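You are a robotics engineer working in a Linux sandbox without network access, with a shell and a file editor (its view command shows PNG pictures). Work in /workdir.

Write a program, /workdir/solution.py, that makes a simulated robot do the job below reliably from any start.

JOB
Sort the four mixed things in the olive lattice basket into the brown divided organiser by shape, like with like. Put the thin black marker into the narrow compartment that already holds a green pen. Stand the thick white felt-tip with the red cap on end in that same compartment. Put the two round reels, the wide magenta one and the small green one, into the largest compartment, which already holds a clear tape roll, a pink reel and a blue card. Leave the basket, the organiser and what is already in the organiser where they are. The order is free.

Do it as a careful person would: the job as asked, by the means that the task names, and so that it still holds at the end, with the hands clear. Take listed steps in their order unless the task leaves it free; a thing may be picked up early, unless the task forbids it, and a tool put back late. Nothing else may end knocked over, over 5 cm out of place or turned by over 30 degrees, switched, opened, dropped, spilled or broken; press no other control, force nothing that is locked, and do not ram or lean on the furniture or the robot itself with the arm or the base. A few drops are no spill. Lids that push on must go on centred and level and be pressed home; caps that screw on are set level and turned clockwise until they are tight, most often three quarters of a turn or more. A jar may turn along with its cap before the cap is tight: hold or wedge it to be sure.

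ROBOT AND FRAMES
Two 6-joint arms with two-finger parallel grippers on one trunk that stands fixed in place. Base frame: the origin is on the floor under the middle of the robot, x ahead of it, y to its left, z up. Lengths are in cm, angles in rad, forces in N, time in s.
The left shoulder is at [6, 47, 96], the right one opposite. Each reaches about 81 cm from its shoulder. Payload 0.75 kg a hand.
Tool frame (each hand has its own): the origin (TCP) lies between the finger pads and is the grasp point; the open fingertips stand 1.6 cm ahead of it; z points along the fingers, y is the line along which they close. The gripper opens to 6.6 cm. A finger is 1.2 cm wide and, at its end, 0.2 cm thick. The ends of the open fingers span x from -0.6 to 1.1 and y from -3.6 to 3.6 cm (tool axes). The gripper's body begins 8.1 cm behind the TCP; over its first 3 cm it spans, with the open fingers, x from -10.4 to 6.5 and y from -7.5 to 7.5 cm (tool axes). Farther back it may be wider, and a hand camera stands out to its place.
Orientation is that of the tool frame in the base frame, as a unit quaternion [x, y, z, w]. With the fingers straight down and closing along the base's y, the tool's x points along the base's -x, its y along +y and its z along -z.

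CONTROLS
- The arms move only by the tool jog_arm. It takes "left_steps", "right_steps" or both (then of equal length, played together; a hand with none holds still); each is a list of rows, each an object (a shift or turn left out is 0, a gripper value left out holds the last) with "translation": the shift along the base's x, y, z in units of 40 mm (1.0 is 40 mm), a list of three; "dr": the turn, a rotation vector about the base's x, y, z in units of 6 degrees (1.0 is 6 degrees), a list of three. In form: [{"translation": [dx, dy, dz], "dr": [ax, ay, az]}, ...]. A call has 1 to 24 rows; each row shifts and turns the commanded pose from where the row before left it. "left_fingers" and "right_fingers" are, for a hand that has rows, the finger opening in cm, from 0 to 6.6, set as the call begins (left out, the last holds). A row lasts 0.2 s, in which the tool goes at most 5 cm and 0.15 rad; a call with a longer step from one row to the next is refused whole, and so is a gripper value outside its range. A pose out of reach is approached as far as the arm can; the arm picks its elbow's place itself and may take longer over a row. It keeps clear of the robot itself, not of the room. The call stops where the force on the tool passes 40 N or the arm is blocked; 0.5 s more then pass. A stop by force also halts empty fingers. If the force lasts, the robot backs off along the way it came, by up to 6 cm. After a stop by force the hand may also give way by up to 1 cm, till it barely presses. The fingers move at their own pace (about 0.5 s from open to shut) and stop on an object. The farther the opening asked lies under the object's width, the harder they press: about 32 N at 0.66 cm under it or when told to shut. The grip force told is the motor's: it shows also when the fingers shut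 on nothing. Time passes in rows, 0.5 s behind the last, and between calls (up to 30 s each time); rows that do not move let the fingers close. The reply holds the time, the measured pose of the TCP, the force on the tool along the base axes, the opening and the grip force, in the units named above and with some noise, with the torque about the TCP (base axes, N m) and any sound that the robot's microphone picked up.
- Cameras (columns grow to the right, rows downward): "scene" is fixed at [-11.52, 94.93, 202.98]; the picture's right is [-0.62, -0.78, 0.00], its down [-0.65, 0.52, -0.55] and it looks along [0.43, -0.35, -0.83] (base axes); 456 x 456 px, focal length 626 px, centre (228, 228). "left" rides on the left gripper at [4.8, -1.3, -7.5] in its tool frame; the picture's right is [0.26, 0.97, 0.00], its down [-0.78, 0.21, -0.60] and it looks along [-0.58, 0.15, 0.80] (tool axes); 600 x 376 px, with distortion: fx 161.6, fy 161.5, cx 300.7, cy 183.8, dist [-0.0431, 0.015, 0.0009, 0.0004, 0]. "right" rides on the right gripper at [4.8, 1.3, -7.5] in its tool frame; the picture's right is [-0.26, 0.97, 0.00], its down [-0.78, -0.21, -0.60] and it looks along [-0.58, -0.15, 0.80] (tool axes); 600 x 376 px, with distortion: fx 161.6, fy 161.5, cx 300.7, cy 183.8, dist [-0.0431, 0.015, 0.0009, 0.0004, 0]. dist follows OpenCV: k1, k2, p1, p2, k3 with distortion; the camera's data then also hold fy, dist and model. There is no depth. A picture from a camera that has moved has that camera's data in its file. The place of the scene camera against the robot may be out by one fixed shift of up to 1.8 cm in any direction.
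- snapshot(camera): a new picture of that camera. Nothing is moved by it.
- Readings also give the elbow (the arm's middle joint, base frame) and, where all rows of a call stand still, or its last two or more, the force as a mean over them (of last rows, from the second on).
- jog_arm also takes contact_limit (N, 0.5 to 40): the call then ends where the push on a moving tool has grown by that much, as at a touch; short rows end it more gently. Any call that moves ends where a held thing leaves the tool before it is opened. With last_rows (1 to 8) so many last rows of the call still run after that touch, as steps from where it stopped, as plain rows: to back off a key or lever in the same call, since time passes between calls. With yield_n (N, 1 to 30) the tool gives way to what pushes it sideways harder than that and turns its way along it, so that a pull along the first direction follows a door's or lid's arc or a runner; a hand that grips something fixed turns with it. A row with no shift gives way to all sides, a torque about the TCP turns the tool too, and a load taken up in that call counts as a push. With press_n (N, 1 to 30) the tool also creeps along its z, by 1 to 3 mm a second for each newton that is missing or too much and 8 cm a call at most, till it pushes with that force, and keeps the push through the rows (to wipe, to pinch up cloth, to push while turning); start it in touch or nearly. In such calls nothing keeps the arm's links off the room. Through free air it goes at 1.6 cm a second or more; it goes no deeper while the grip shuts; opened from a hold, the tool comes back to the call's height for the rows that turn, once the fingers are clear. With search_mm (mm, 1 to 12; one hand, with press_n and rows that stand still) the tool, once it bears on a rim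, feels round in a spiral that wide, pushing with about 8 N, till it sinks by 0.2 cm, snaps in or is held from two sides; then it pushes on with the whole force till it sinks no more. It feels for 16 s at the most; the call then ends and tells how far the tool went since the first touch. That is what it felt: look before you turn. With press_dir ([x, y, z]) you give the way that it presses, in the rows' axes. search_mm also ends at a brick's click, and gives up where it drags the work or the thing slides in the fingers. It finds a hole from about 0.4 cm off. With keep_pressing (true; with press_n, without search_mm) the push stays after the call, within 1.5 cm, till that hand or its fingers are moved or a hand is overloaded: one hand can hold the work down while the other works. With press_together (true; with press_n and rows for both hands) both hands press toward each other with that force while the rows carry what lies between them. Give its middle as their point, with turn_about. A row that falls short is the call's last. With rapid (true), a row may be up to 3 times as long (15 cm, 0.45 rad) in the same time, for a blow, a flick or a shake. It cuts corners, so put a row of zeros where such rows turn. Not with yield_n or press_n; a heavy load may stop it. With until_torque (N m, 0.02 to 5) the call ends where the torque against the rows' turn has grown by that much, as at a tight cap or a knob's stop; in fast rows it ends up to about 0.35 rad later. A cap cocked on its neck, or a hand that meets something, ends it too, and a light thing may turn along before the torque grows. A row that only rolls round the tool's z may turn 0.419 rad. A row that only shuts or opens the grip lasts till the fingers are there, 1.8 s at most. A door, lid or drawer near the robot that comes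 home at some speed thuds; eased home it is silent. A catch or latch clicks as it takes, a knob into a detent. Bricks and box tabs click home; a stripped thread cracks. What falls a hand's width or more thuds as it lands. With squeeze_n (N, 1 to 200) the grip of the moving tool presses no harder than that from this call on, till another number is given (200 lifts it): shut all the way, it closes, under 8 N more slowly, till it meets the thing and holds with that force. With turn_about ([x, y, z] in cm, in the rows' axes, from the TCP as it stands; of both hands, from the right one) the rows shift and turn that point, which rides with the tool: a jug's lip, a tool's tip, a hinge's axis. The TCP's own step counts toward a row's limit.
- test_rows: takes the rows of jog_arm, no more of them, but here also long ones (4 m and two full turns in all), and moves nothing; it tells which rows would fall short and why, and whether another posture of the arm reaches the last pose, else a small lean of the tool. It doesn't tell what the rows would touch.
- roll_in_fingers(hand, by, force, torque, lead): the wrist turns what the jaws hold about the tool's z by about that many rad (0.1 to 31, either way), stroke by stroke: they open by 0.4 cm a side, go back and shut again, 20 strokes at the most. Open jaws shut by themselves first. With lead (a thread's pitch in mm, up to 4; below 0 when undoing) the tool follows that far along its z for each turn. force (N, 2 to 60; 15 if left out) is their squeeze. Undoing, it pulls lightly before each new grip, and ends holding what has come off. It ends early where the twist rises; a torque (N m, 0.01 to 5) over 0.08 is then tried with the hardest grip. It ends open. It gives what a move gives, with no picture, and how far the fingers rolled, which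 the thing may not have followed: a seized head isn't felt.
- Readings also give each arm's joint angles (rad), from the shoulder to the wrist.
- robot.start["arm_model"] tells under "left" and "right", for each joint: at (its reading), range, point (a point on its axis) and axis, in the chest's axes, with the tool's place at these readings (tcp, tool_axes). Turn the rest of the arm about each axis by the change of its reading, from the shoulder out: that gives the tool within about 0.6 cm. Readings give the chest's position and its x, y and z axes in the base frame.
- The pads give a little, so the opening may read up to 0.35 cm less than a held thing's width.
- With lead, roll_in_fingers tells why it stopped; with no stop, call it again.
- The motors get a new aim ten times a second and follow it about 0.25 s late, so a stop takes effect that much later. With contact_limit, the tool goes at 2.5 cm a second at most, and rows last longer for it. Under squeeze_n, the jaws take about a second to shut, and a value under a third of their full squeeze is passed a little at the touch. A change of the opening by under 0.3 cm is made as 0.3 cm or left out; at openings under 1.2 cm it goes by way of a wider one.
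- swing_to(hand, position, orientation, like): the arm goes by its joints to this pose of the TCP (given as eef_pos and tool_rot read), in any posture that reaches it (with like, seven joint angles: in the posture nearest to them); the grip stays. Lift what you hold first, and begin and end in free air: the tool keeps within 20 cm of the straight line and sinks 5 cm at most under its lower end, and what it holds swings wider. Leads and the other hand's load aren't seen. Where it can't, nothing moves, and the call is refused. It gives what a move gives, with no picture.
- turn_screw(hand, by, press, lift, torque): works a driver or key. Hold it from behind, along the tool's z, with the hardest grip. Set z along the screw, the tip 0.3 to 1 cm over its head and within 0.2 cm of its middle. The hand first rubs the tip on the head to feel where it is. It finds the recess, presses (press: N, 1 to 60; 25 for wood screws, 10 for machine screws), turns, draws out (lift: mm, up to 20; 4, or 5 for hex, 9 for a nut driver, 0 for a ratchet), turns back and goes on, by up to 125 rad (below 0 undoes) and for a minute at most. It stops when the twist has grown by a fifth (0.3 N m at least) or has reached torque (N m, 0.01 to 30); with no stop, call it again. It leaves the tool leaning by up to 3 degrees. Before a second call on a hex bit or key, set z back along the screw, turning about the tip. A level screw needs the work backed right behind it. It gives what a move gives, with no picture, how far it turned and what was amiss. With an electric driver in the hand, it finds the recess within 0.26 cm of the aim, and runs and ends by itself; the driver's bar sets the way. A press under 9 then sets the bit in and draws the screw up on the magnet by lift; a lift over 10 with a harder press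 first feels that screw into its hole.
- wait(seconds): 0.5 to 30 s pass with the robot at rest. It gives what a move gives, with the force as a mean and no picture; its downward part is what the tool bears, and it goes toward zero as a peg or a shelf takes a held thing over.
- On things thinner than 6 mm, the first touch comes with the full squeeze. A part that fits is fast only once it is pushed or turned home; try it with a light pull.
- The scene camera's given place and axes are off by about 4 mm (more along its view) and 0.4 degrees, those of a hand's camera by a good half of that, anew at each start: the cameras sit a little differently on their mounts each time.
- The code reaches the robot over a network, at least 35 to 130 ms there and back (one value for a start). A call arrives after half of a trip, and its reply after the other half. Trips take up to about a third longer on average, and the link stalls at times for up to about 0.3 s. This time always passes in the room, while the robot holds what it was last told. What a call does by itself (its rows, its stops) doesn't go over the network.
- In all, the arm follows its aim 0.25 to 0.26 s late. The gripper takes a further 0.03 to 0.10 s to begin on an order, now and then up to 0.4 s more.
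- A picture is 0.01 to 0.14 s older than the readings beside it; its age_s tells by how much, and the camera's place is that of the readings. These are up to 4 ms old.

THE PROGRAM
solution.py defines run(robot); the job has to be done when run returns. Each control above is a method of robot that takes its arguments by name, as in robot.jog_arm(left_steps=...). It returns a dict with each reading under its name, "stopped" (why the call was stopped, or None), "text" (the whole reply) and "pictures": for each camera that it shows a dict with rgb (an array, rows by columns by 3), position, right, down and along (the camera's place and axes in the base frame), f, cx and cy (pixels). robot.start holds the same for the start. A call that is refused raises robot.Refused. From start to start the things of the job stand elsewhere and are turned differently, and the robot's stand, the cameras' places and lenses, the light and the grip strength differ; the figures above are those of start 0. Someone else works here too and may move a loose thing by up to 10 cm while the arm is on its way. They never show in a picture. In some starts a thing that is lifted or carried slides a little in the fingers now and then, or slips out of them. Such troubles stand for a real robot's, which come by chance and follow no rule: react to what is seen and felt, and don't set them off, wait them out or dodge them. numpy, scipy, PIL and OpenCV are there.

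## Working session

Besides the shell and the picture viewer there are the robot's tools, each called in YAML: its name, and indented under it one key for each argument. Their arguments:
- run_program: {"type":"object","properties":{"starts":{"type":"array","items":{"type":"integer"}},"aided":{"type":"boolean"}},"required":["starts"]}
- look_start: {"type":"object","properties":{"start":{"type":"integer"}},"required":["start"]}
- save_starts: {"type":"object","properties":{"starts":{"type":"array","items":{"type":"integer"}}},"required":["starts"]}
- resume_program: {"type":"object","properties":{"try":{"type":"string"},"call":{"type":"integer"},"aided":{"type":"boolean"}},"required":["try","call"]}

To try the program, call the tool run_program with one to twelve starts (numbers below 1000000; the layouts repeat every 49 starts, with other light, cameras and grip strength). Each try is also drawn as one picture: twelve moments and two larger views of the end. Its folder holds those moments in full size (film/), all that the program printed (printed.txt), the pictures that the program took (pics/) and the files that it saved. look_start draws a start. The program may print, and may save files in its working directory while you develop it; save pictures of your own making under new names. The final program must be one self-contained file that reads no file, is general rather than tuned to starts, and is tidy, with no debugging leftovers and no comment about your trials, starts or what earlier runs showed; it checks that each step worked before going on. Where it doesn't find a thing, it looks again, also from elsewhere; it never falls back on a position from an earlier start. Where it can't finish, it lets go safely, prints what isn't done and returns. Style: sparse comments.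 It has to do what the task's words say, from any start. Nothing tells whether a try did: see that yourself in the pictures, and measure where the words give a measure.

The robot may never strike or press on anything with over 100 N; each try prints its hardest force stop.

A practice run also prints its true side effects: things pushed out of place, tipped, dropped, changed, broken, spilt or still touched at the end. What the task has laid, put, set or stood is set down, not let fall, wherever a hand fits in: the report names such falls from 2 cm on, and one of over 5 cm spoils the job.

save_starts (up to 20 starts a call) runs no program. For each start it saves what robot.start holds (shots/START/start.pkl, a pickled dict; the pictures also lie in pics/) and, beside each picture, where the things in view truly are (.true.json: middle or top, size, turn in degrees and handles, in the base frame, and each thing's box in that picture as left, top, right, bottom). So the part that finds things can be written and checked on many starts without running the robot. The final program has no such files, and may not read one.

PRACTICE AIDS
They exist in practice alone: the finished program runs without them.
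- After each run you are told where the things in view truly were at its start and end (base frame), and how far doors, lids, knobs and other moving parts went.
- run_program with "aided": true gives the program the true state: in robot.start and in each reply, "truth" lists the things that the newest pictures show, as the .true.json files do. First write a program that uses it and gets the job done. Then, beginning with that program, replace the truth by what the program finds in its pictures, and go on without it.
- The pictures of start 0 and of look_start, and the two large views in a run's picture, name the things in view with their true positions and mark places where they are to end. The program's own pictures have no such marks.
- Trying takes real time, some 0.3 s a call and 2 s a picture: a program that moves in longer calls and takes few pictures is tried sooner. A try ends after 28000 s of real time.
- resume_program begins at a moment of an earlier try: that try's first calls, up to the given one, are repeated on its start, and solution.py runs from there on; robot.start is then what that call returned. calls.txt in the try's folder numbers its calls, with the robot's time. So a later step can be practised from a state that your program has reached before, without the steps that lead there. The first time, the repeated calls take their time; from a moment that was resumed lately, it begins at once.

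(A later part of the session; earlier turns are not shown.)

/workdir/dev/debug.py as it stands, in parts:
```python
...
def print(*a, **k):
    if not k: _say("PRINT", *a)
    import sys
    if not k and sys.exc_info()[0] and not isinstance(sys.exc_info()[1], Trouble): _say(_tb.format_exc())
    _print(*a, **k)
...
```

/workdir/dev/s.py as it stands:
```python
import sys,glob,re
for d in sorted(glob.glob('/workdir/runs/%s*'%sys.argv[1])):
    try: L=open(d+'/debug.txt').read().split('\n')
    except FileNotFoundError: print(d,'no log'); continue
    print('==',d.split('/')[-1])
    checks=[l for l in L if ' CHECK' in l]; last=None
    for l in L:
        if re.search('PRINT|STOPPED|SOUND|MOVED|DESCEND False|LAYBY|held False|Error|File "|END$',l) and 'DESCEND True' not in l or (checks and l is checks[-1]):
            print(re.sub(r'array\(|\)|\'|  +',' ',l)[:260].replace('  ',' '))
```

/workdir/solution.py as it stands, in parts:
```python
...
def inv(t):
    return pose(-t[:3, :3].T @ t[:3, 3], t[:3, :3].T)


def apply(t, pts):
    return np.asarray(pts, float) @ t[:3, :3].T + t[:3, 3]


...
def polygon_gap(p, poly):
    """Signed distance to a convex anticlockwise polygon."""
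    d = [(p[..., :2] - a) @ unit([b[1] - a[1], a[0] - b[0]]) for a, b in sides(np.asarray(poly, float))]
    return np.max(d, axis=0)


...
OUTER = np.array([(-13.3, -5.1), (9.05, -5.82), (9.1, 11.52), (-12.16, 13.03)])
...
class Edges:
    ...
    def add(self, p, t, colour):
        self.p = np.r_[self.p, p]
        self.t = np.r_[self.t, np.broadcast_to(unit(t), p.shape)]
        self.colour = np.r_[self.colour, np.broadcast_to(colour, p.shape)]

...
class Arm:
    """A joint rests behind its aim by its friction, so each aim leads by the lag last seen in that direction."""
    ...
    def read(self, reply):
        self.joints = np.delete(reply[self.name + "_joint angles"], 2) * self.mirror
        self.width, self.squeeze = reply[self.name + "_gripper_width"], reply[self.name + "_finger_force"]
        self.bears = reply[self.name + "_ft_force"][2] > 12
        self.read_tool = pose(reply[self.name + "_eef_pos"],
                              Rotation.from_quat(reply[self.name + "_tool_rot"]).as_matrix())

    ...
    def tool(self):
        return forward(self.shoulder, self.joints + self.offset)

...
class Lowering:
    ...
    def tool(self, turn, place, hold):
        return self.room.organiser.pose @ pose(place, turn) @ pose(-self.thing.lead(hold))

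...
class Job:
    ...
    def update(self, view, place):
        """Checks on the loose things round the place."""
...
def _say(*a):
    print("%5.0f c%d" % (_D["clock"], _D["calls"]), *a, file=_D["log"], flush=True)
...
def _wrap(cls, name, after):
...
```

```bash
cd /workdir && awk '$1>=35 && $1<=100' runs/018_start11/debug.txt | cut -c1-200 | head -50; ls -d runs/*start11 runs/*start60 runs/*start109 2>/dev/null; grep -h "held True" runs/02[3-6]*/debug.txt | python -c "
import sys,re,numpy as np
for l in sys.stdin:
    m=re.search(r'was \[(.*?)\] \[(.*?)\] now \[(.*?)\] \[(.*?)\]',l)
    a,b,c,d=[np.array(x.split(),float) for x in m.groups()]
    if np.linalg.norm(a-c)>0.6 or np.linalg.norm(b-d)>0.2: print(l[:220].rstrip())
" | head -30
```

```text
   40 c9 TRAVEL right [ 57.06 -47.28  85.6 ] z [ 0. -0. -1.] q [-0.02  0.65  1.29 -0.01  1.16 -1.09] left [-0.01 -0.05  0.35]
   42 c10    fingers 3.05 -> 3.00
   44 c12    reach z 85.6 left [-0.34  0.   -0.28] rot 0.1 n 2 lag [ 5  9 -5 -3 -2  1] F 4 q3 1.26
   44 c13 VIEW 5 right [ 57.41 -47.35  85.87]
   44 c13    track magenta reel True [1.0] [ 58.52 -48.54  77.1 ] err [-0.38  1.16 -0.  ] tilt 0.0/0 off [ 1.01  0.18 -0.4   0.51  2.27  2.15] 0.1s
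   44 c13    track basket True [0.9, 0.95] [ 63.24 -48.26  76.01]  off [ 1.03  0.3  -0.47  0.52  2.39  1.85] 0.2s
   44 c13    track green reel True [0.96] [ 61.41 -43.76  77.29] err [-0.49  1.14 -0.01] tilt 0.0/0 off [ 0.92  0.28 -0.48  0.73  2.4   1.74] 0.1s
   44 c13    track white felt-tip True [1.0] [ 64.72 -49.75  77.2 ] err [-0.38  1.15 -0.  ] tilt 0.0/0 off [ 0.94  0.27 -0.48  0.68  2.44  1.71] 0.1s
   47 c14    reach z 81.6 left [ 0.22  0.14 -0.03] rot 0.6 n 1 lag [ 0  6 -6  3  8 -7] F 7 q3 1.33
   47 c15 VIEW 6 right [ 56.77 -47.49  81.6 ]
   47 c15    track magenta reel True [0.99] [ 58.43 -48.56  77.09] err [-0.47  1.14 -0.01] tilt 0.0/0 off [ 1.    0.23 -0.48  0.64  2.51  1.67] 0.1s
   50 c17    reach z 80.0 left [ 0.07 -0.04  0.06] rot 0.4 n 2 lag [ 0  9  9  0 -2 -1] F 15 q3 1.34
   52 c19    reach z 78.6 left [-0.02 -0.01  0.07] rot 0.6 n 2 lag [ 0  5 -1 -1  4 -4] F 7 q3 1.36
   53 c20 STOPPED stopped in row 1 (right hand): the force on the tool passed its limit at 40 N (the readings are from after the stop); the commanded pose is now the measured one 
   53 c20 fingers TROUBLE the arm was stopped (stopped in row 1 (right hand): the force on the tool passed its limit at 40 N (the readings are from after the stop); the commanded pose is now the measu
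   53 c20 take TROUBLE the arm was stopped (stopped in row 1 (right hand): the force on the tool passed its limit at 40 N (the readings are from after the stop); the commanded pose is now the measured
   53 c20 PRINT Note: the arm was stopped (stopped in row 1 (right hand): the force on the tool passed its limit at 40 N (the readings are from after the stop); the commanded pose is now the measured 
   56 c21    reach z 84.6 left [-0.53  0.01 -0.85] rot 1.4 n 1 lag [ 1 36  0 -3 -5  2] F 10 q3 1.31
   56 c21 STATE sort_one
   60 c23 TRAVEL right [ 56.44 -48.5   95.  ] z [ 0.1 -0.  -1. ] q [-0.05  0.48  1.29 -0.01  1.26 -0.03] left [0.33 0.19 0.95]
   62 c24 SOUND ['heard: thud']
   62 c24    fingers 6.60 -> 6.61
   62 c25 VIEW 7 right [ 56.15 -48.71  94.23]
   62 c25    track basket True [0.98] [ 63.19 -48.27  76.01]  off [ 1.01  0.33 -0.4   0.48  2.54  1.79] 0.1s
   62 c25    track magenta reel True [0.14, 0.98] [ 60.53 -48.13  77.09] err [-0.57  1.17 -0.01] tilt 0.0/180 off [ 0.98  0.26 -0.33  0.47  2.63  1.75] 0.2s
   62 c25    track green reel True [0.37, 0.99] [ 61.63 -41.98  77.29] err [-0.57  1.02 -0.01] tilt 0.0/0 off [ 0.88  0.25 -0.31  0.44  2.61  1.64] 0.2s
   62 c25    track white felt-tip True [0.76, 0.97] [ 65.1  -50.33  77.2 ] err [-0.5   1.07 -0.1 ] tilt 0.0/36 off [ 0.91  0.23 -0.3   0.44  2.65  1.67] 0.2s
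   62 c25    track black marker True [0.92] [ 67.3  -52.54  76.83] err [-0.6   1.26  0.03] tilt 0.0/0 off [ 0.92  0.22 -0.3   0.41  2.6   1.56] 0.1s
   62 c25 GRIP magenta reel 3.6 right [ 58.64 -47.89  78.59] z [ 0.  0. -1.] 3.05 13.4s
   80 c26 TRAVEL right [ 58.64 -47.89  85.59] z [ 0.  0. -1.] q [-0.04  0.7   1.18 -0.01  1.21 -1.61] left [-0.01  0.16 -0.06]
   82 c27    fingers 3.05 -> 3.00
   82 c27    reach z 85.6 left [0.01 0.05 0.04] rot 0.3 n 0 lag [ 1  4 11 -1  0  4] F 16 q3 1.18
   82 c28 VIEW 8 right [ 58.7  -48.01  85.53]
   82 c28    track magenta reel True [1.0] [ 60.53 -48.21  77.09] err [-0.57  1.09 -0.01] tilt 0.0/180 off [ 0.94  0.03 -0.34  0.33  2.91  1.57] 0.1s
   82 c28    track basket True [0.92] [ 63.06 -48.37  76.02]  off [ 1.02  0.16 -0.39  0.31  2.85  1.85] 0.1s
   82 c28    track green reel True [0.95] [ 61.59 -41.95  77.29] err [-0.61  1.05 -0.01] tilt 0.0/0 off [ 0.99  0.16 -0.41  0.42  2.85  2.24] 0.1s
   82 c28    track white felt-tip True [0.94] [ 65.09 -50.36  77.19] err [-0.51  1.04 -0.11] tilt 0.0/36 off [ 1.03  0.14 -0.41  0.33  2.86  2.26] 0.1s
   84 c29    reach z 81.6 left [ 0.19 -0.05  0.19] rot 0.4 n 1 lag [ 1  3  3 -2  0  5] F 5 q3 1.23
   84 c30 VIEW 9 right [ 58.52 -47.89  81.37]
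   84 c30    track magenta reel True [0.99] [ 60.52 -48.18  77.08] err [-0.58  1.12 -0.02] tilt 0.0/180 off [ 1.1   0.06 -0.38  0.26  2.93  2.38] 0.1s
   87 c32    reach z 80.0 left [ 0.03 -0.06  0.02] rot 0.7 n 2 lag [ 1 11 11 -1  0  3] F 2 q3 1.22
   91 c35    reach z 78.6 left [-0.03 -0.08  0.11] rot 0.6 n 3 lag [ 1  7 15  0 -9  1] F 19 q3 1.25
   92 c36    fingers 0.00 -> 1.86
   95 c37    reach z 85.6 left [ 0.02 -0.06  0.08] rot 0.2 n 1 lag [ 1 51 14 -1 -7  1] F 10 q3 1.18
   95 c38 VIEW 10 right [ 58.68 -47.85  85.49]
   95 c38    held True 0.95 ['0.58/0.08', '0.93/0.38'] was [ 0.4  -1.9   1.39] [-0.  0. -1.] now [ 0.05 -2.04  1.45] [ 0.21  0.03 -0.98] w 1.86 err [-0.49  1.3  -0.06] tilt 12.1/180
   95 c38 TAKEN magenta reel
   95 c38 STATE stow
   95 c38 PLAN cost 2.1 tilt 11 z [-0.14  0.14 -0.98] [[-2.0, 0.6, 11.3], [-1.9, 0.6, 9.1], [-1.6, 0.5, 7.3], [-2.2, -0.7, 3.2]]
runs/018_start11
  234 c146    held True 0.86 ['0.63/0.14', '0.86/0.63'] was [-0.63 -0.    1.78] [ 0.87 -0.   -0.5 ] now [-0.63  0.03  2.41] [ 0.83  0.   -0.55] w 1.54 err [ 1.18 -0.38  0.16] tilt 82.5/84
```

```bash
cd /workdir && cat dev/build.py && cat > dev/inject.py <<'E'

# ---------------- fault injection (debug only)
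_I = {"n": {}, "done": set()}
_jog = Arm.jog
def _jog2(arm, rows, **options):
    if "rng" not in _I:
        _I["rng"] = np.random.default_rng(int(abs(arm.robot.start["pictures"]["scene"]["position"][0]) * 1000))
        _I["at"] = {n: _I["rng"].integers(1, 3) for n in _NAMES}; _I["share"] = {n: _I["rng"].uniform(.15, .9) for n in _NAMES}
    t = arm.held
    if t and not options and t.name not in _I["done"]:
        _I["n"][t.name] = _I["n"].get(t.name, 0) + 1
        if _I["n"][t.name] >= _I["at"][t.name]:
            _I["done"].add(t.name)
            k = max(1, int(len(rows) * _I["share"][t.name]))
            room = _I["job"].room
            p = (arm.tool() @ arm.hold)[:3, 3]
            steps = np.cumsum([np.array(r["translation"]) * 4 for r in rows], axis=0)
            while k > 1 and polygon_gap(apply(inv(room.organiser.pose), p + steps[k - 1]), OUTER) < 9: k -= 1
            R = arm.robot; n = arm.name
            R.jog_arm(**{n + "_steps": rows[:k]})
            R.jog_arm(**{n + "_steps": [arm.STILL] * 4, n + "_fingers": min(6.6, arm.width + 1.1)})
            reply = R.jog_arm(**{n + "_steps": [arm.STILL] * 5, n + "_fingers": 0})
            _say("PRINT INJECT slip", t.name, "move", _I["n"][t.name], "at", reply[n + "_eef_pos"], "w", reply[n + "_gripper_width"])
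            class Once:
                Refused = R.Refused
                def jog_arm(s, **k): return dict(reply, stopped="the held thing left the tool")
            arm.robot = Once()
            try: return _jog(arm, rows)
            finally: arm.robot = R
    return _jog(arm, rows, **options)
Arm.jog = _jog2
_wrap(Job, "__init__", lambda r, dt, job, *a: _I.update(job=job))
E
python dev/build.py debug && cat dev/inject.py >> solution.py && python -c "import ast;ast.parse(open('/workdir/solution.py').read())"
```

```text
import glob,sys
s=''.join(open(f).read() for f in sorted(glob.glob('/workdir/src/*.py')))
if 'debug' in sys.argv: s+=open('/workdir/dev/debug.py').read()
open('/workdir/solution.py','w').write(s)
compile(s,'solution.py','exec');print(len(s.split('\n')),'lines')
2079 lines
```

run_program:
  starts: [31,32,34,35,36,37]
  aided: true

```text
start 31: the program ran to its end; ended at 557 s after 331 calls; force stops 0; side effects: none; picture: runs/027_start31/film.png
truly, at the start (base frame, cm): black marker middle [67.9, -53.7, 76.8], turned -135.0 degrees; organiser pen slot top [47.0, -60.6, 76.6], turned -120.0 degrees; marker pen middle [65.1, -50.9, 77.2], turned -135.0 degrees; magenta ribbon reel middle [58.9, -49.7, 77.1], turned -135.0 degrees; organiser big compartment top [41.6, -69.2, 76.6], turned -120.0 degrees; green thread reel middle [61.9, -44.9, 77.3], turned -135.0 degrees; pink ribbon middle [44.4, -63.7, 82.6], its own corners [[50.2, -62.6, 82.6], [50.0, -62.0, 82.6], [38.6, -64.8, 82.6], [38.7, -65.4, 82.6]], 100% lying open; green pen middle [45.3, -60.5, 80.3], turned 147.0 degrees; blue card sheet middle [47.1, -67.3, 80.9], its own corners [[47.4, -64.4, 76.6], [44.6, -68.6, 76.6], [46.8, -70.1, 85.2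], [49.3, -65.9, 85.3]], 38% lying open; stick stub middle [53.0, -65.1, 81.4], turned 57.0 degrees; narrow tape roll middle [40.0, -71.7, 80.6], turned -30.0 degrees; stick stub middle [52.6, -65.6, 81.2], turned 60.0 degrees; pink ribbon reel middle [40.0, -71.7, 80.2], turned -30.0 degrees; stick stub middle [53.5, -66.1, 81.3], turned 57.0 degrees; long stick offcut middle [49.7, -70.1, 81.5], turned -123.0 degrees; long stick offcut middle [49.3, -70.8, 81.7], turned -123.0 degrees
truly, at the end (base frame, cm): black marker middle [48.1, -60.8, 79.4], turned 164.0 degrees; organiser pen slot top [47.0, -60.6, 76.6], turned -120.0 degrees; marker pen middle [44.4, -57.8, 83.3], turned 136.0 degrees; magenta ribbon reel middle [42.3, -66.7, 77.4], turned 93.0 degrees; organiser big compartment top [41.6, -69.2, 76.6], turned -120.0 degrees; green thread reel middle [42.5, -67.0, 79.2], turned 151.0 degrees; pink ribbon middle [44.4, -63.7, 82.6], its own corners [[50.2, -62.6, 82.6], [50.0, -62.0, 82.6], [38.6, -64.8, 82.6], [38.7, -65.4, 82.6]], 100% lying open; green pen middle [45.3, -60.5, 80.3], turned 147.0 degrees; narrow tape roll middle [40.0, -71.7, 80.6], turned -30.0 degrees; pink ribbon reel middle [40.0, -71.7, 80.2], turned -30.0 degrees; blue card sheet middle [47.1, -67.3, 80.9], its own corners [[47.4, -64.4, 76.6], [44.6, -68.6, 76.6], [46.7, -70.1, 85.2], [49.3, -65.8, 85.3]], 37% lying open; brown desk organiser middle [45.9, -69.2, 79.3], turned -120.0 degrees; long stick offcut middle [49.3, -70.8, 81.7], turned -123.0 degrees; long stick offcut middle [49.7, -70.1, 81.5], turned -123.0 degrees; stick stub middle [53.0, -65.1, 81.4], turned 57.0 degrees; stick stub middle [52.6, -65.6, 81.2], turned 60.0 degrees
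Note: the magenta reel slipped out.
Note: the arm was stopped (the held thing left the tool).
Note: the arm was stopped (the held thing left the tool).
Note: the black marker slipped out.

start 32: the program ran to its end; ended at 540 s after 325 calls; force stops 0; side effects: none; picture: runs/027_start32/film.png
truly, at the start (base frame, cm): black marker middle [67.9, -53.7, 76.8], turned -135.0 degrees; organiser pen slot top [37.3, -77.8, 76.6], turned 109.0 degrees; marker pen middle [65.1, -50.9, 77.2], turned -135.0 degrees; magenta ribbon reel middle [58.9, -49.7, 77.1], turned -135.0 degrees; organiser big compartment top [34.5, -68.2, 76.6], turned 109.0 degrees; green thread reel middle [61.9, -44.9, 77.3], turned -135.0 degrees; narrow tape roll middle [33.7, -65.2, 80.6], turned -161.0 degrees; pink ribbon reel middle [33.7, -65.3, 80.2], turned -161.0 degrees; craft stick middle [26.1, -66.0, 80.6], turned 105.0 degrees; craft stick middle [25.0, -66.4, 80.7], turned 105.0 degrees; craft stick middle [23.8, -66.7, 80.6], turned 105.0 degrees; long stick offcut middle [28.2, -72.8, 81.7], turned 105.0 degrees; pink ribbon middle [36.8, -73.9, 82.6], its own corners [[33.7, -78.9, 82.6], [34.3, -79.2, 82.6], [39.8, -68.8, 82.6], [39.3, -68.5, 82.6]], 100% lying open; long stick offcut middle [28.4, -73.6, 81.5], turned 105.0 degrees; half stick middle [26.2, -73.3, 81.4], turned 105.0 degrees; brown desk organiser middle [31.7, -71.3, 79.3], turned 109.0 degrees
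truly, at the end (base frame, cm): black marker middle [38.7, -77.6, 80.2], turned 36.0 degrees; organiser pen slot top [37.3, -77.9, 76.6], turned 109.0 degrees; marker pen middle [40.9, -77.6, 83.4], turned 7.0 degrees; magenta ribbon reel middle [35.9, -69.9, 77.4], turned -56.0 degrees; green thread reel middle [35.6, -70.0, 79.2], turned -178.0 degrees; craft stick middle [26.1, -66.0, 80.6], turned 105.0 degrees; craft stick middle [25.0, -66.4, 80.7], turned 105.0 degrees; narrow tape roll middle [33.7, -65.2, 80.6], turned -161.0 degrees; craft stick middle [23.8, -66.7, 80.6], turned 105.0 degrees; pink ribbon reel middle [33.7, -65.3, 80.2], turned -161.0 degrees; long stick offcut middle [28.2, -72.8, 81.7], turned 105.0 degrees; half stick middle [26.2, -73.3, 81.4], turned 105.0 degrees; half stick middle [25.3, -73.4, 81.5], turned 105.0 degrees; long stick offcut middle [28.4, -73.6, 81.5], turned 105.0 degrees; half stick middle [27.3, -73.5, 81.3], turned 105.0 degrees; pink ribbon middle [36.8, -73.9, 82.6], its own corners [[33.7, -78.9, 82.6], [34.3, -79.2, 82.6], [39.8, -68.8, 82.6], [39.3, -68.5, 82.6]], 100% lying open
Note: the arm was stopped (the held thing left the tool).
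Note: the green reel slipped out.
Note: the white felt-tip slipped out.
Note: the black marker slipped out.

start 34: the program ran to its end; ended at 1335 s after 809 calls; force stops 0; side effects: none; picture: runs/027_start34/film.png
truly, at the start (base frame, cm): black marker middle [67.9, -53.7, 76.8], turned -135.0 degrees; marker pen middle [65.1, -50.9, 77.2], turned -135.0 degrees; magenta ribbon reel middle [58.9, -49.7, 77.1], turned -135.0 degrees; organiser big compartment top [41.7, -69.8, 76.6], turned 126.0 degrees; green thread reel middle [61.9, -44.9, 77.3], turned -135.0 degrees; narrow tape roll middle [40.1, -67.2, 80.6], turned -144.0 degrees; pink ribbon reel middle [40.1, -67.2, 80.2], turned -144.0 degrees; craft stick middle [32.1, -70.9, 80.7], turned 122.0 degrees
truly, at the end (base frame, cm): marker pen middle [51.3, -77.0, 83.3], turned -147.0 degrees; magenta ribbon reel middle [46.8, -72.0, 79.5], turned 120.0 degrees; green thread reel middle [43.4, -72.0, 77.6], turned 80.0 degrees; craft stick middle [33.8, -70.5, 80.6], turned 123.0 degrees; craft stick middle [32.8, -71.3, 80.6], turned 123.0 degrees; narrow tape roll middle [40.8, -67.4, 80.6], turned -143.0 degrees; craft stick middle [31.8, -71.8, 80.6], turned 122.0 degrees; pink ribbon reel middle [40.9, -67.5, 80.2], turned -143.0 degrees; long stick offcut middle [38.1, -77.1, 81.5], turned 122.0 degrees; blue card sheet middle [41.3, -75.0, 80.9], its own corners [[43.9, -76.4, 76.6], [41.2, -72.2, 76.6], [38.8, -73.7, 85.2], [41.5, -77.9, 85.2]], 41% lying open; pink ribbon middle [46.2, -74.9, 82.6], its own corners [[44.7, -80.6, 82.6], [45.3, -80.7, 82.6], [47.8, -69.2, 82.6], [47.2, -69.1, 82.6]], 100% lying open; brown desk organiser middle [40.8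, -74.0, 79.3], turned 125.0 degrees; cardboard offcut middle [37.2, -81.3, 81.9], turned -149.0 degrees; stick stub middle [40.9, -81.5, 81.1], turned -57.0 degrees; stick stub middle [40.2, -82.1, 81.2], turned -58.0 degrees; stick stub middle [39.4, -82.6, 81.2], turned -58.0 degrees
Note: the magenta reel slipped out.
Note: the arm was stopped (the held thing left the tool).
Note: the green reel seems to have been moved.
Note: the white felt-tip slipped out.
Note: the arm was stopped (the held thing left the tool).

start 35: the program ran to its end; ended at 513 s after 295 calls; force stops 0; side effects: pen black was dropped, not set down; black marker was let fall 7 cm into its place; magenta ribbon reel was let fall 2 cm into its place; picture: runs/027_start35/film.png
truly, at the start (base frame, cm): black marker middle [67.9, -53.7, 76.8], turned -135.0 degrees; marker pen middle [65.1, -50.9, 77.2], turned -135.0 degrees; magenta ribbon reel middle [58.9, -49.7, 77.1], turned -135.0 degrees; organiser big compartment top [48.6, -79.4, 76.6], turned 54.0 degrees; green thread reel middle [61.9, -44.9, 77.3], turned -135.0 degrees; craft stick middle [43.6, -69.8, 80.6], turned 51.0 degrees; craft stick middle [44.5, -70.6, 80.7], turned 51.0 degrees
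truly, at the end (base frame, cm): marker pen middle [44.4, -90.5, 83.4], turned -53.0 degrees; magenta ribbon reel middle [48.5, -81.5, 77.4], turned 127.0 degrees; organiser big compartment top [48.6, -79.4, 76.6], turned 54.0 degrees; green thread reel middle [48.4, -81.7, 79.2], turned 51.0 degrees; craft stick middle [43.6, -69.8, 80.6], turned 51.0 degrees; half stick middle [39.0, -75.0, 81.5], turned 51.0 degrees; craft stick middle [44.5, -70.6, 80.7], turned 51.0 degrees; craft stick middle [45.5, -71.3, 80.6], turned 51.0 degrees; cardboard offcut middle [36.2, -78.1, 81.9], turned 140.0 degrees; stick stub middle [39.1, -76.4, 81.2], turned 50.0 degrees; half stick middle [39.6, -77.3, 81.0], turned 51.0 degrees; long stick offcut middle [40.7, -77.6, 81.5], turned 51.0 degrees; stick stub middle [36.5, -81.2, 81.3], turned -129.0 degrees; stick stub middle [37.3, -81.8, 81.2], turned -126.0 degrees; blue card sheet middle [43.0, -80.7, 80.9], its own corners [[42.4, -83.5, 76.6], [45.7, -79.7, 76.6], [43.5, -77.8, 85.1], [40.5, -81.8, 85.2]], 38% lying open; brown desk organiser middle [44.4, -79.0, 79.3], turned 54.0 degrees
Note: the magenta reel slipped out.
Note: the green reel slipped out.
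Note: the white felt-tip slipped out.
Note: the black marker slipped out.
Note: there is no safe grip on the black marker.
Note: there is no safe grip on the black marker.
Note: there is no safe grip on the black marker.
Note: the way to the black marker is not free.
Note: there is no safe grip on the black marker.
Note: there is no safe grip on the black marker.
Note: there is no safe grip on the black marker.
Note: there is no safe grip on the black marker.
Note: the way to the black marker is not free.
Not done: the black marker is not in its place.

start 36: the program ran to its end; ended at 633 s after 377 calls; force stops 0; side effects: none; picture: runs/027_start36/film.png
truly, at the start (base frame, cm): black marker middle [46.7, 75.0, 76.8], turned -45.0 degrees; organiser pen slot top [65.2, 35.9, 76.6], turned 93.0 degrees; marker pen middle [43.8, 72.1, 77.2], turned -45.0 degrees; magenta ribbon reel middle [42.6, 65.9, 77.1], turned -45.0 degrees; organiser big compartment top [65.1, 46.0, 76.6], turned 93.0 degrees; green thread reel middle [37.8, 68.9, 77.3], turned -45.0 degrees; cardboard offcut middle [54.6, 39.3, 81.9], turned 179.0 degrees; half stick middle [54.9, 43.4, 81.5], turned 89.0 degrees; stick stub middle [55.9, 37.0, 81.2], turned -91.0 degrees; stick stub middle [55.8, 42.4, 81.2], turned 89.0 degrees; stick stub middle [56.8, 37.0, 81.3], turned -90.0 degrees; half stick middle [56.8, 42.8, 81.3], turned 89.0 degrees; half stick middle [56.8, 42.0, 81.0], turned 89.0 degrees; stick stub middle [57.8, 37.1, 81.2], turned -87.0 degrees; long stick offcut middle [57.8, 43.2, 81.7], turned 89.0 degrees; long stick offcut middle [57.8, 42.4, 81.5], turned 89.0 degrees
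truly, at the end (base frame, cm): black marker middle [66.4, 34.9, 80.4], turned 3.0 degrees; organiser pen slot top [65.3, 35.7, 76.6], turned 93.0 degrees; marker pen middle [69.0, 35.0, 83.3], turned 1.0 degrees; magenta ribbon reel middle [66.3, 44.1, 77.4], turned -27.0 degrees; organiser big compartment top [65.2, 45.8, 76.6], turned 93.0 degrees; green thread reel middle [66.8, 44.2, 79.2], turned 33.0 degrees; craft stick middle [55.3, 51.0, 80.6], turned 89.0 degrees; craft stick middle [55.3, 50.7, 80.6], turned 89.0 degrees; craft stick middle [55.3, 50.4, 80.6], turned 89.0 degrees; craft stick middle [55.3, 50.1, 80.6], turned 89.0 degrees; half stick middle [55.0, 43.2, 81.5], turned 90.0 degrees; olive lattice basket middle [42.8, 71.0, 78.3], turned -43.0 degrees; cardboard offcut middle [54.7, 39.1, 81.9], turned 179.0 degrees; half stick middle [55.9, 43.2, 81.4], turned 89.0 degrees; craft stick middle [56.5, 50.1, 80.7], turned 90.0 degrees; craft stick middle [56.5, 50.9, 80.6], turned 89.0 degrees
Note: the magenta reel slipped out.
Note: the green reel seems to have been moved.
Note: the green reel slipped out.
Note: the white felt-tip slipped out.
Note: the white felt-tip slipped out.
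Note: the black marker slipped out.

start 37: the program ran to its end; ended at 495 s after 295 calls; force stops 0; side effects: none; picture: runs/027_start37/film.png
truly, at the start (base frame, cm): black marker middle [60.8, -60.8, 76.8], turned -135.0 degrees; organiser pen slot top [29.2, -75.2, 76.6], turned -103.0 degrees; marker pen middle [58.0, -58.0, 77.2], turned -135.0 degrees; magenta ribbon reel middle [51.8, -56.7, 77.1], turned -135.0 degrees; organiser big compartment top [26.5, -84.9, 76.6], turned -103.0 degrees; green thread reel middle [54.8, -52.0, 77.3], turned -135.0 degrees; pink ribbon middle [27.5, -78.8, 82.6], its own corners [[32.8, -76.1, 82.6], [32.5, -75.6, 82.6], [22.3, -81.5, 82.6], [22.6, -82.1, 82.6]], 100% lying open; narrow tape roll middle [25.6, -87.8, 80.6], turned -13.0 degrees; pink ribbon reel middle [25.6, -87.8, 80.2], turned -13.0 degrees; green pen middle [27.5, -75.5, 80.3], turned 164.0 degrees; blue card sheet middle [31.2, -81.5, 80.9], its own corners [[30.6, -78.7, 76.6], [29.1, -83.4, 76.6], [31.7, -84.3, 85.2], [32.9, -79.5, 85.3]], 39% lying open; long stick offcut middle [34.5, -83.5, 81.5], turned -106.0 degrees; brown desk organiser middle [30.5, -83.6, 79.3], turned -103.0 degrees; half stick middle [35.6, -83.3, 81.0], turned -106.0 degrees; craft stick middle [32.5, -91.1, 80.6], turned -106.0 degrees; stick stub middle [36.5, -83.9, 81.2], turned -107.0 degrees
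truly, at the end (base frame, cm): black marker middle [28.9, -74.8, 79.8], turned -172.0 degrees; organiser pen slot top [29.2, -75.2, 76.6], turned -103.0 degrees; marker pen middle [25.8, -73.2, 83.3], turned 161.0 degrees; magenta ribbon reel middle [26.1, -83.1, 77.4], turned -111.0 degrees; green thread reel middle [26.5, -83.7, 79.2], turned -72.0 degrees; pink ribbon middle [27.5, -78.8, 82.6], its own corners [[32.8, -76.1, 82.6], [32.5, -75.6, 82.6], [22.3, -81.5, 82.6], [22.6, -82.1, 82.6]], 100% lying open; blue card sheet middle [31.2, -81.5, 80.9], its own corners [[30.6, -78.7, 76.6], [29.1, -83.4, 76.6], [31.7, -84.3, 85.2], [32.9, -79.5, 85.3]], 39% lying open; cardboard offcut middle [38.4, -81.3, 81.9], turned -17.0 degrees; long stick offcut middle [34.5, -83.5, 81.5], turned -106.0 degrees; half stick middle [35.6, -83.3, 81.0], turned -106.0 degrees; stick stub middle [36.5, -83.9, 81.2], turned -107.0 degrees; olive lattice basket middle [56.6, -56.5, 78.3], turned -135.0 degrees; brown desk organiser middle [30.5, -83.6, 79.3], turned -103.0 degrees; half stick middle [37.1, -85.2, 81.5], turned -107.0 degrees
Note: the magenta reel slipped out.
Note: the arm was stopped (the held thing left the tool).
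Note: the white felt-tip slipped out.
Note: the arm was stopped (the held thing left the tool).
```

```bash
cd /workdir && python dev/s.py 027_start34 | cut -c1-200; python dev/s.py 027_start35 | cut -c1-200;  python dev/s.py 027_start36 | cut -c1-200
```

```text
== 027_start34
 70 c29 PRINT INJECT slip magenta reel move 2 at [56.1, -53.24, 86.83] w 0.0
 70 c29 PRINT Note: the magenta reel slipped out.
 193 c108 PRINT INJECT slip green reel move 1 at [62.14, -45.1, 78.64] w 3.01
 193 c108 PRINT Note: the arm was stopped (the held thing left the tool .
 196 c109 LAYBY 1.6 [ 61.04 -49. 78.77] 8.4s
 220 c120 MOVED olive lattice basket [-0.3 0. 0. ]
 303 c167 DESCEND False
 329 c188 DESCEND False
 350 c205 DESCEND False
 377 c226 DESCEND False
 409 c251 DESCEND False
 409 c252 LAYBY 2.5 [ 59.06 -48.98 78.96] 1.2s
 456 c268 PRINT Note: the green reel seems to have been moved.
 523 c301 DESCEND False
 543 c316 DESCEND False
 567 c335 DESCEND False
 597 c358 DESCEND False
 628 c382 DESCEND False
 628 c383 LAYBY 1.3 [ 59.01 -48.99 78.95] 2.0s
 657 c396 MOVED organiser big compartment [0.2 0. 0. ]
 735 c439 DESCEND False
 735 c440 MOVED pink ribbon [ 0.2 -0.1 0. ]
 772 c467 DESCEND False
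 772 c468 MOVED green pen [ 0.2 -0.1 -0.1]
 772 c468 MOVED blue card sheet [ 0.3 -0.2 0. ]
 772 c468 MOVED narrow tape roll [ 0.3 -0.1 0. ]
 776 c470 MOVED organiser big compartment [ 0.2 -0.1 0. ]
 802 c490 DESCEND False
 839 c518 DESCEND False
 839 c519 MOVED pink ribbon [ 0.2 -0.1 0. ]
 839 c519 MOVED blue card sheet [-0.4 0.8 0. ]
 876 c546 DESCEND False
 876 c547 MOVED organiser big compartment [ 0.4 -0.2 0. ]
 876 c547 MOVED green pen [ 0.3 -0.2 0. ]
 876 c547 MOVED pink ribbon [ 0.2 -0.1 0. ]
 876 c547 MOVED blue card sheet [ 0.2 -0.1 0. ]
 876 c547 MOVED narrow tape roll [ 0.3 -0.1 0. ]
 876 c547 LAYBY 1.4 [ 52.54 -58.28 78.27] 2.8s
 994 c608 DESCEND False
 1005 c612 DESCEND False
 1099 c669 PRINT INJECT slip white felt-tip move 2 at [56.0, -65.52, 91.22] w 0.0
 1099 c669 PRINT Note: the white felt-tip slipped out.
 1225 c747 PRINT INJECT slip black marker move 1 at [65.41, -55.88, 78.24] w 0.94
 1225 c747 PRINT Note: the arm was stopped (the held thing left the tool .
 1228 c748 LAYBY 2.7 [ 58.49 -48.14 78.62] 1.9s
 1238 c752 MOVED olive lattice basket [ 0.4 -0.1 0. ]
 1279 c775 MOVED olive lattice basket [0.7 0. 0. ]
 1329 c808 CHECK [( magenta , ( [-3.88, -2.41, 2.9 ] , yaw , -5.0, tilt , 90 , ( green , ( [-1.93, 0.38, 1. ] , yaw , -45.0, tilt , 0 , ( red , ( [-10.56, -3.23, 6.7 ] , yaw , 88.0, tilt , 84 , ( blac
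 1335 c809 END
== 027_start35
 58 c25 SOUND [ heard: thud ]
 60 c26 PRINT INJECT slip magenta reel move 2 at [53.43, -59.17, 87.97] w 0.0
 60 c26 PRINT Note: the magenta reel slipped out.
 206 c114 PRINT INJECT slip green reel move 2 at [55.38, -60.38, 86.37] w 0.0
 206 c114 PRINT Note: the green reel slipped out.
 320 c185 PRINT INJECT slip white felt-tip move 1 at [64.94, -52.54, 80.52] w 0.0
 320 c185 PRINT Note: the white felt-tip slipped out.
 411 c242 CHECK [( magenta , ( [-1.76, -1.15, 0.8 ] , yaw , 73.0, tilt , 0 , ( green , ( [-1.98, -1.19, 2.6 ] , yaw , -3.0, tilt , 0 , ( red , ( [-11.45, -3.13, 6.8 ] , yaw , -107.0, tilt , 78 ]
 438 c259 MOVED olive lattice basket [-0.5 0.6 0. ]
 444 c262 PRINT INJECT slip black marker move 2 at [63.63, -60.65, 86.19] w 0.0
 444 c262 PRINT Note: the black marker slipped out.
 452 c267 PRINT Note: there is no safe grip on the black marker.
 455 c269 LAYBY 2.1 [ 62.4 -51.58 78.46] 2.3s
 455 c269 PRINT Note: there is no safe grip on the black marker.
 459 c271 LAYBY 2.1 [ 62.4 -51.58 78.46] 2.1s
 459 c271 PRINT Note: there is no safe grip on the black marker.
 463 c273 LAYBY 2.1 [ 62.4 -51.58 78.46] 2.0s
 472 c276 PRINT Note: the way to the black marker is not free.
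 480 c280 LAYBY 2.9 [ 60.49 -52.13 78.45] 1.6s
 480 c280 PRINT Note: there is no safe grip on the black marker.
 484 c282 PRINT Note: there is no safe grip on the black marker.
 486 c284 PRINT Note: there is no safe grip on the black marker.
 488 c286 LAYBY 3.0 [ 62.4 -51.58 78.46] 3.3s
 488 c286 PRINT Note: there is no safe grip on the black marker.
 493 c288 LAYBY 3.0 [ 62.4 -51.58 78.46] 2.8s
 506 c293 PRINT Note: the way to the black marker is not free.
 513 c295 PRINT Not done: the black marker is not in its place.
 513 c295 END
== 027_start36
 52 c26 PRINT INJECT slip magenta reel move 1 at [44.29, 66.4, 80.69] w 0.0
 52 c26 PRINT Note: the magenta reel slipped out.
 141 c86 MOVED narrow tape roll [-0.1 0.2 0. ]
 175 c105 PRINT Note: the green reel seems to have been moved.
 209 c124 PRINT INJECT slip green reel move 2 at [44.77, 61.09, 86.23] w 0.0
 209 c124 PRINT Note: the green reel slipped out.
 311 c190 MOVED olive lattice basket [0.6 0.7 0. ]
 318 c193 PRINT INJECT slip white felt-tip move 2 at [47.8, 65.3, 87.24] w 0.0
 318 c193 PRINT Note: the white felt-tip slipped out.
 348 c207 STOPPED stopped in row 7 (left hand : the held thing left the tool; the commanded pose is now the measured one : [23.09, 54.51, 120.2]
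 348 c207 PRINT Note: the white felt-tip slipped out.
 395 c229 DESCEND False
 479 c286 MOVED olive lattice basket [-0.3 -0.4 0. ]
 486 c289 PRINT INJECT slip black marker move 2 at [50.63, 66.73, 88.69] w 0.0
 486 c289 PRINT Note: the black marker slipped out.
 503 c297 LAYBY 1.8 [42.76 66.19 78.27] 0.8s
 524 c311 LAYBY 1.6 [42.66 66.15 78.38] 0.5s
 626 c376 MOVED organiser big compartment [ 0.1 -0.2 0. ]
 626 c376 MOVED pink ribbon [ 0.1 -0.2 0. ]
 626 c376 MOVED blue card sheet [ 0.1 -0.2 0. ]
 626 c376 CHECK [( magenta , ( [-1.76, -1.01, 0.8 ] , yaw , -120.0, tilt , 0 , ( green , ( [-1.68, -1.51, 2.6 ] , yaw , -60.0, tilt , 180 , ( red , ( [-10.98, -3.23, 6.7 ] , yaw , -92.0, tilt , 83 , (
 633 c377 END
```

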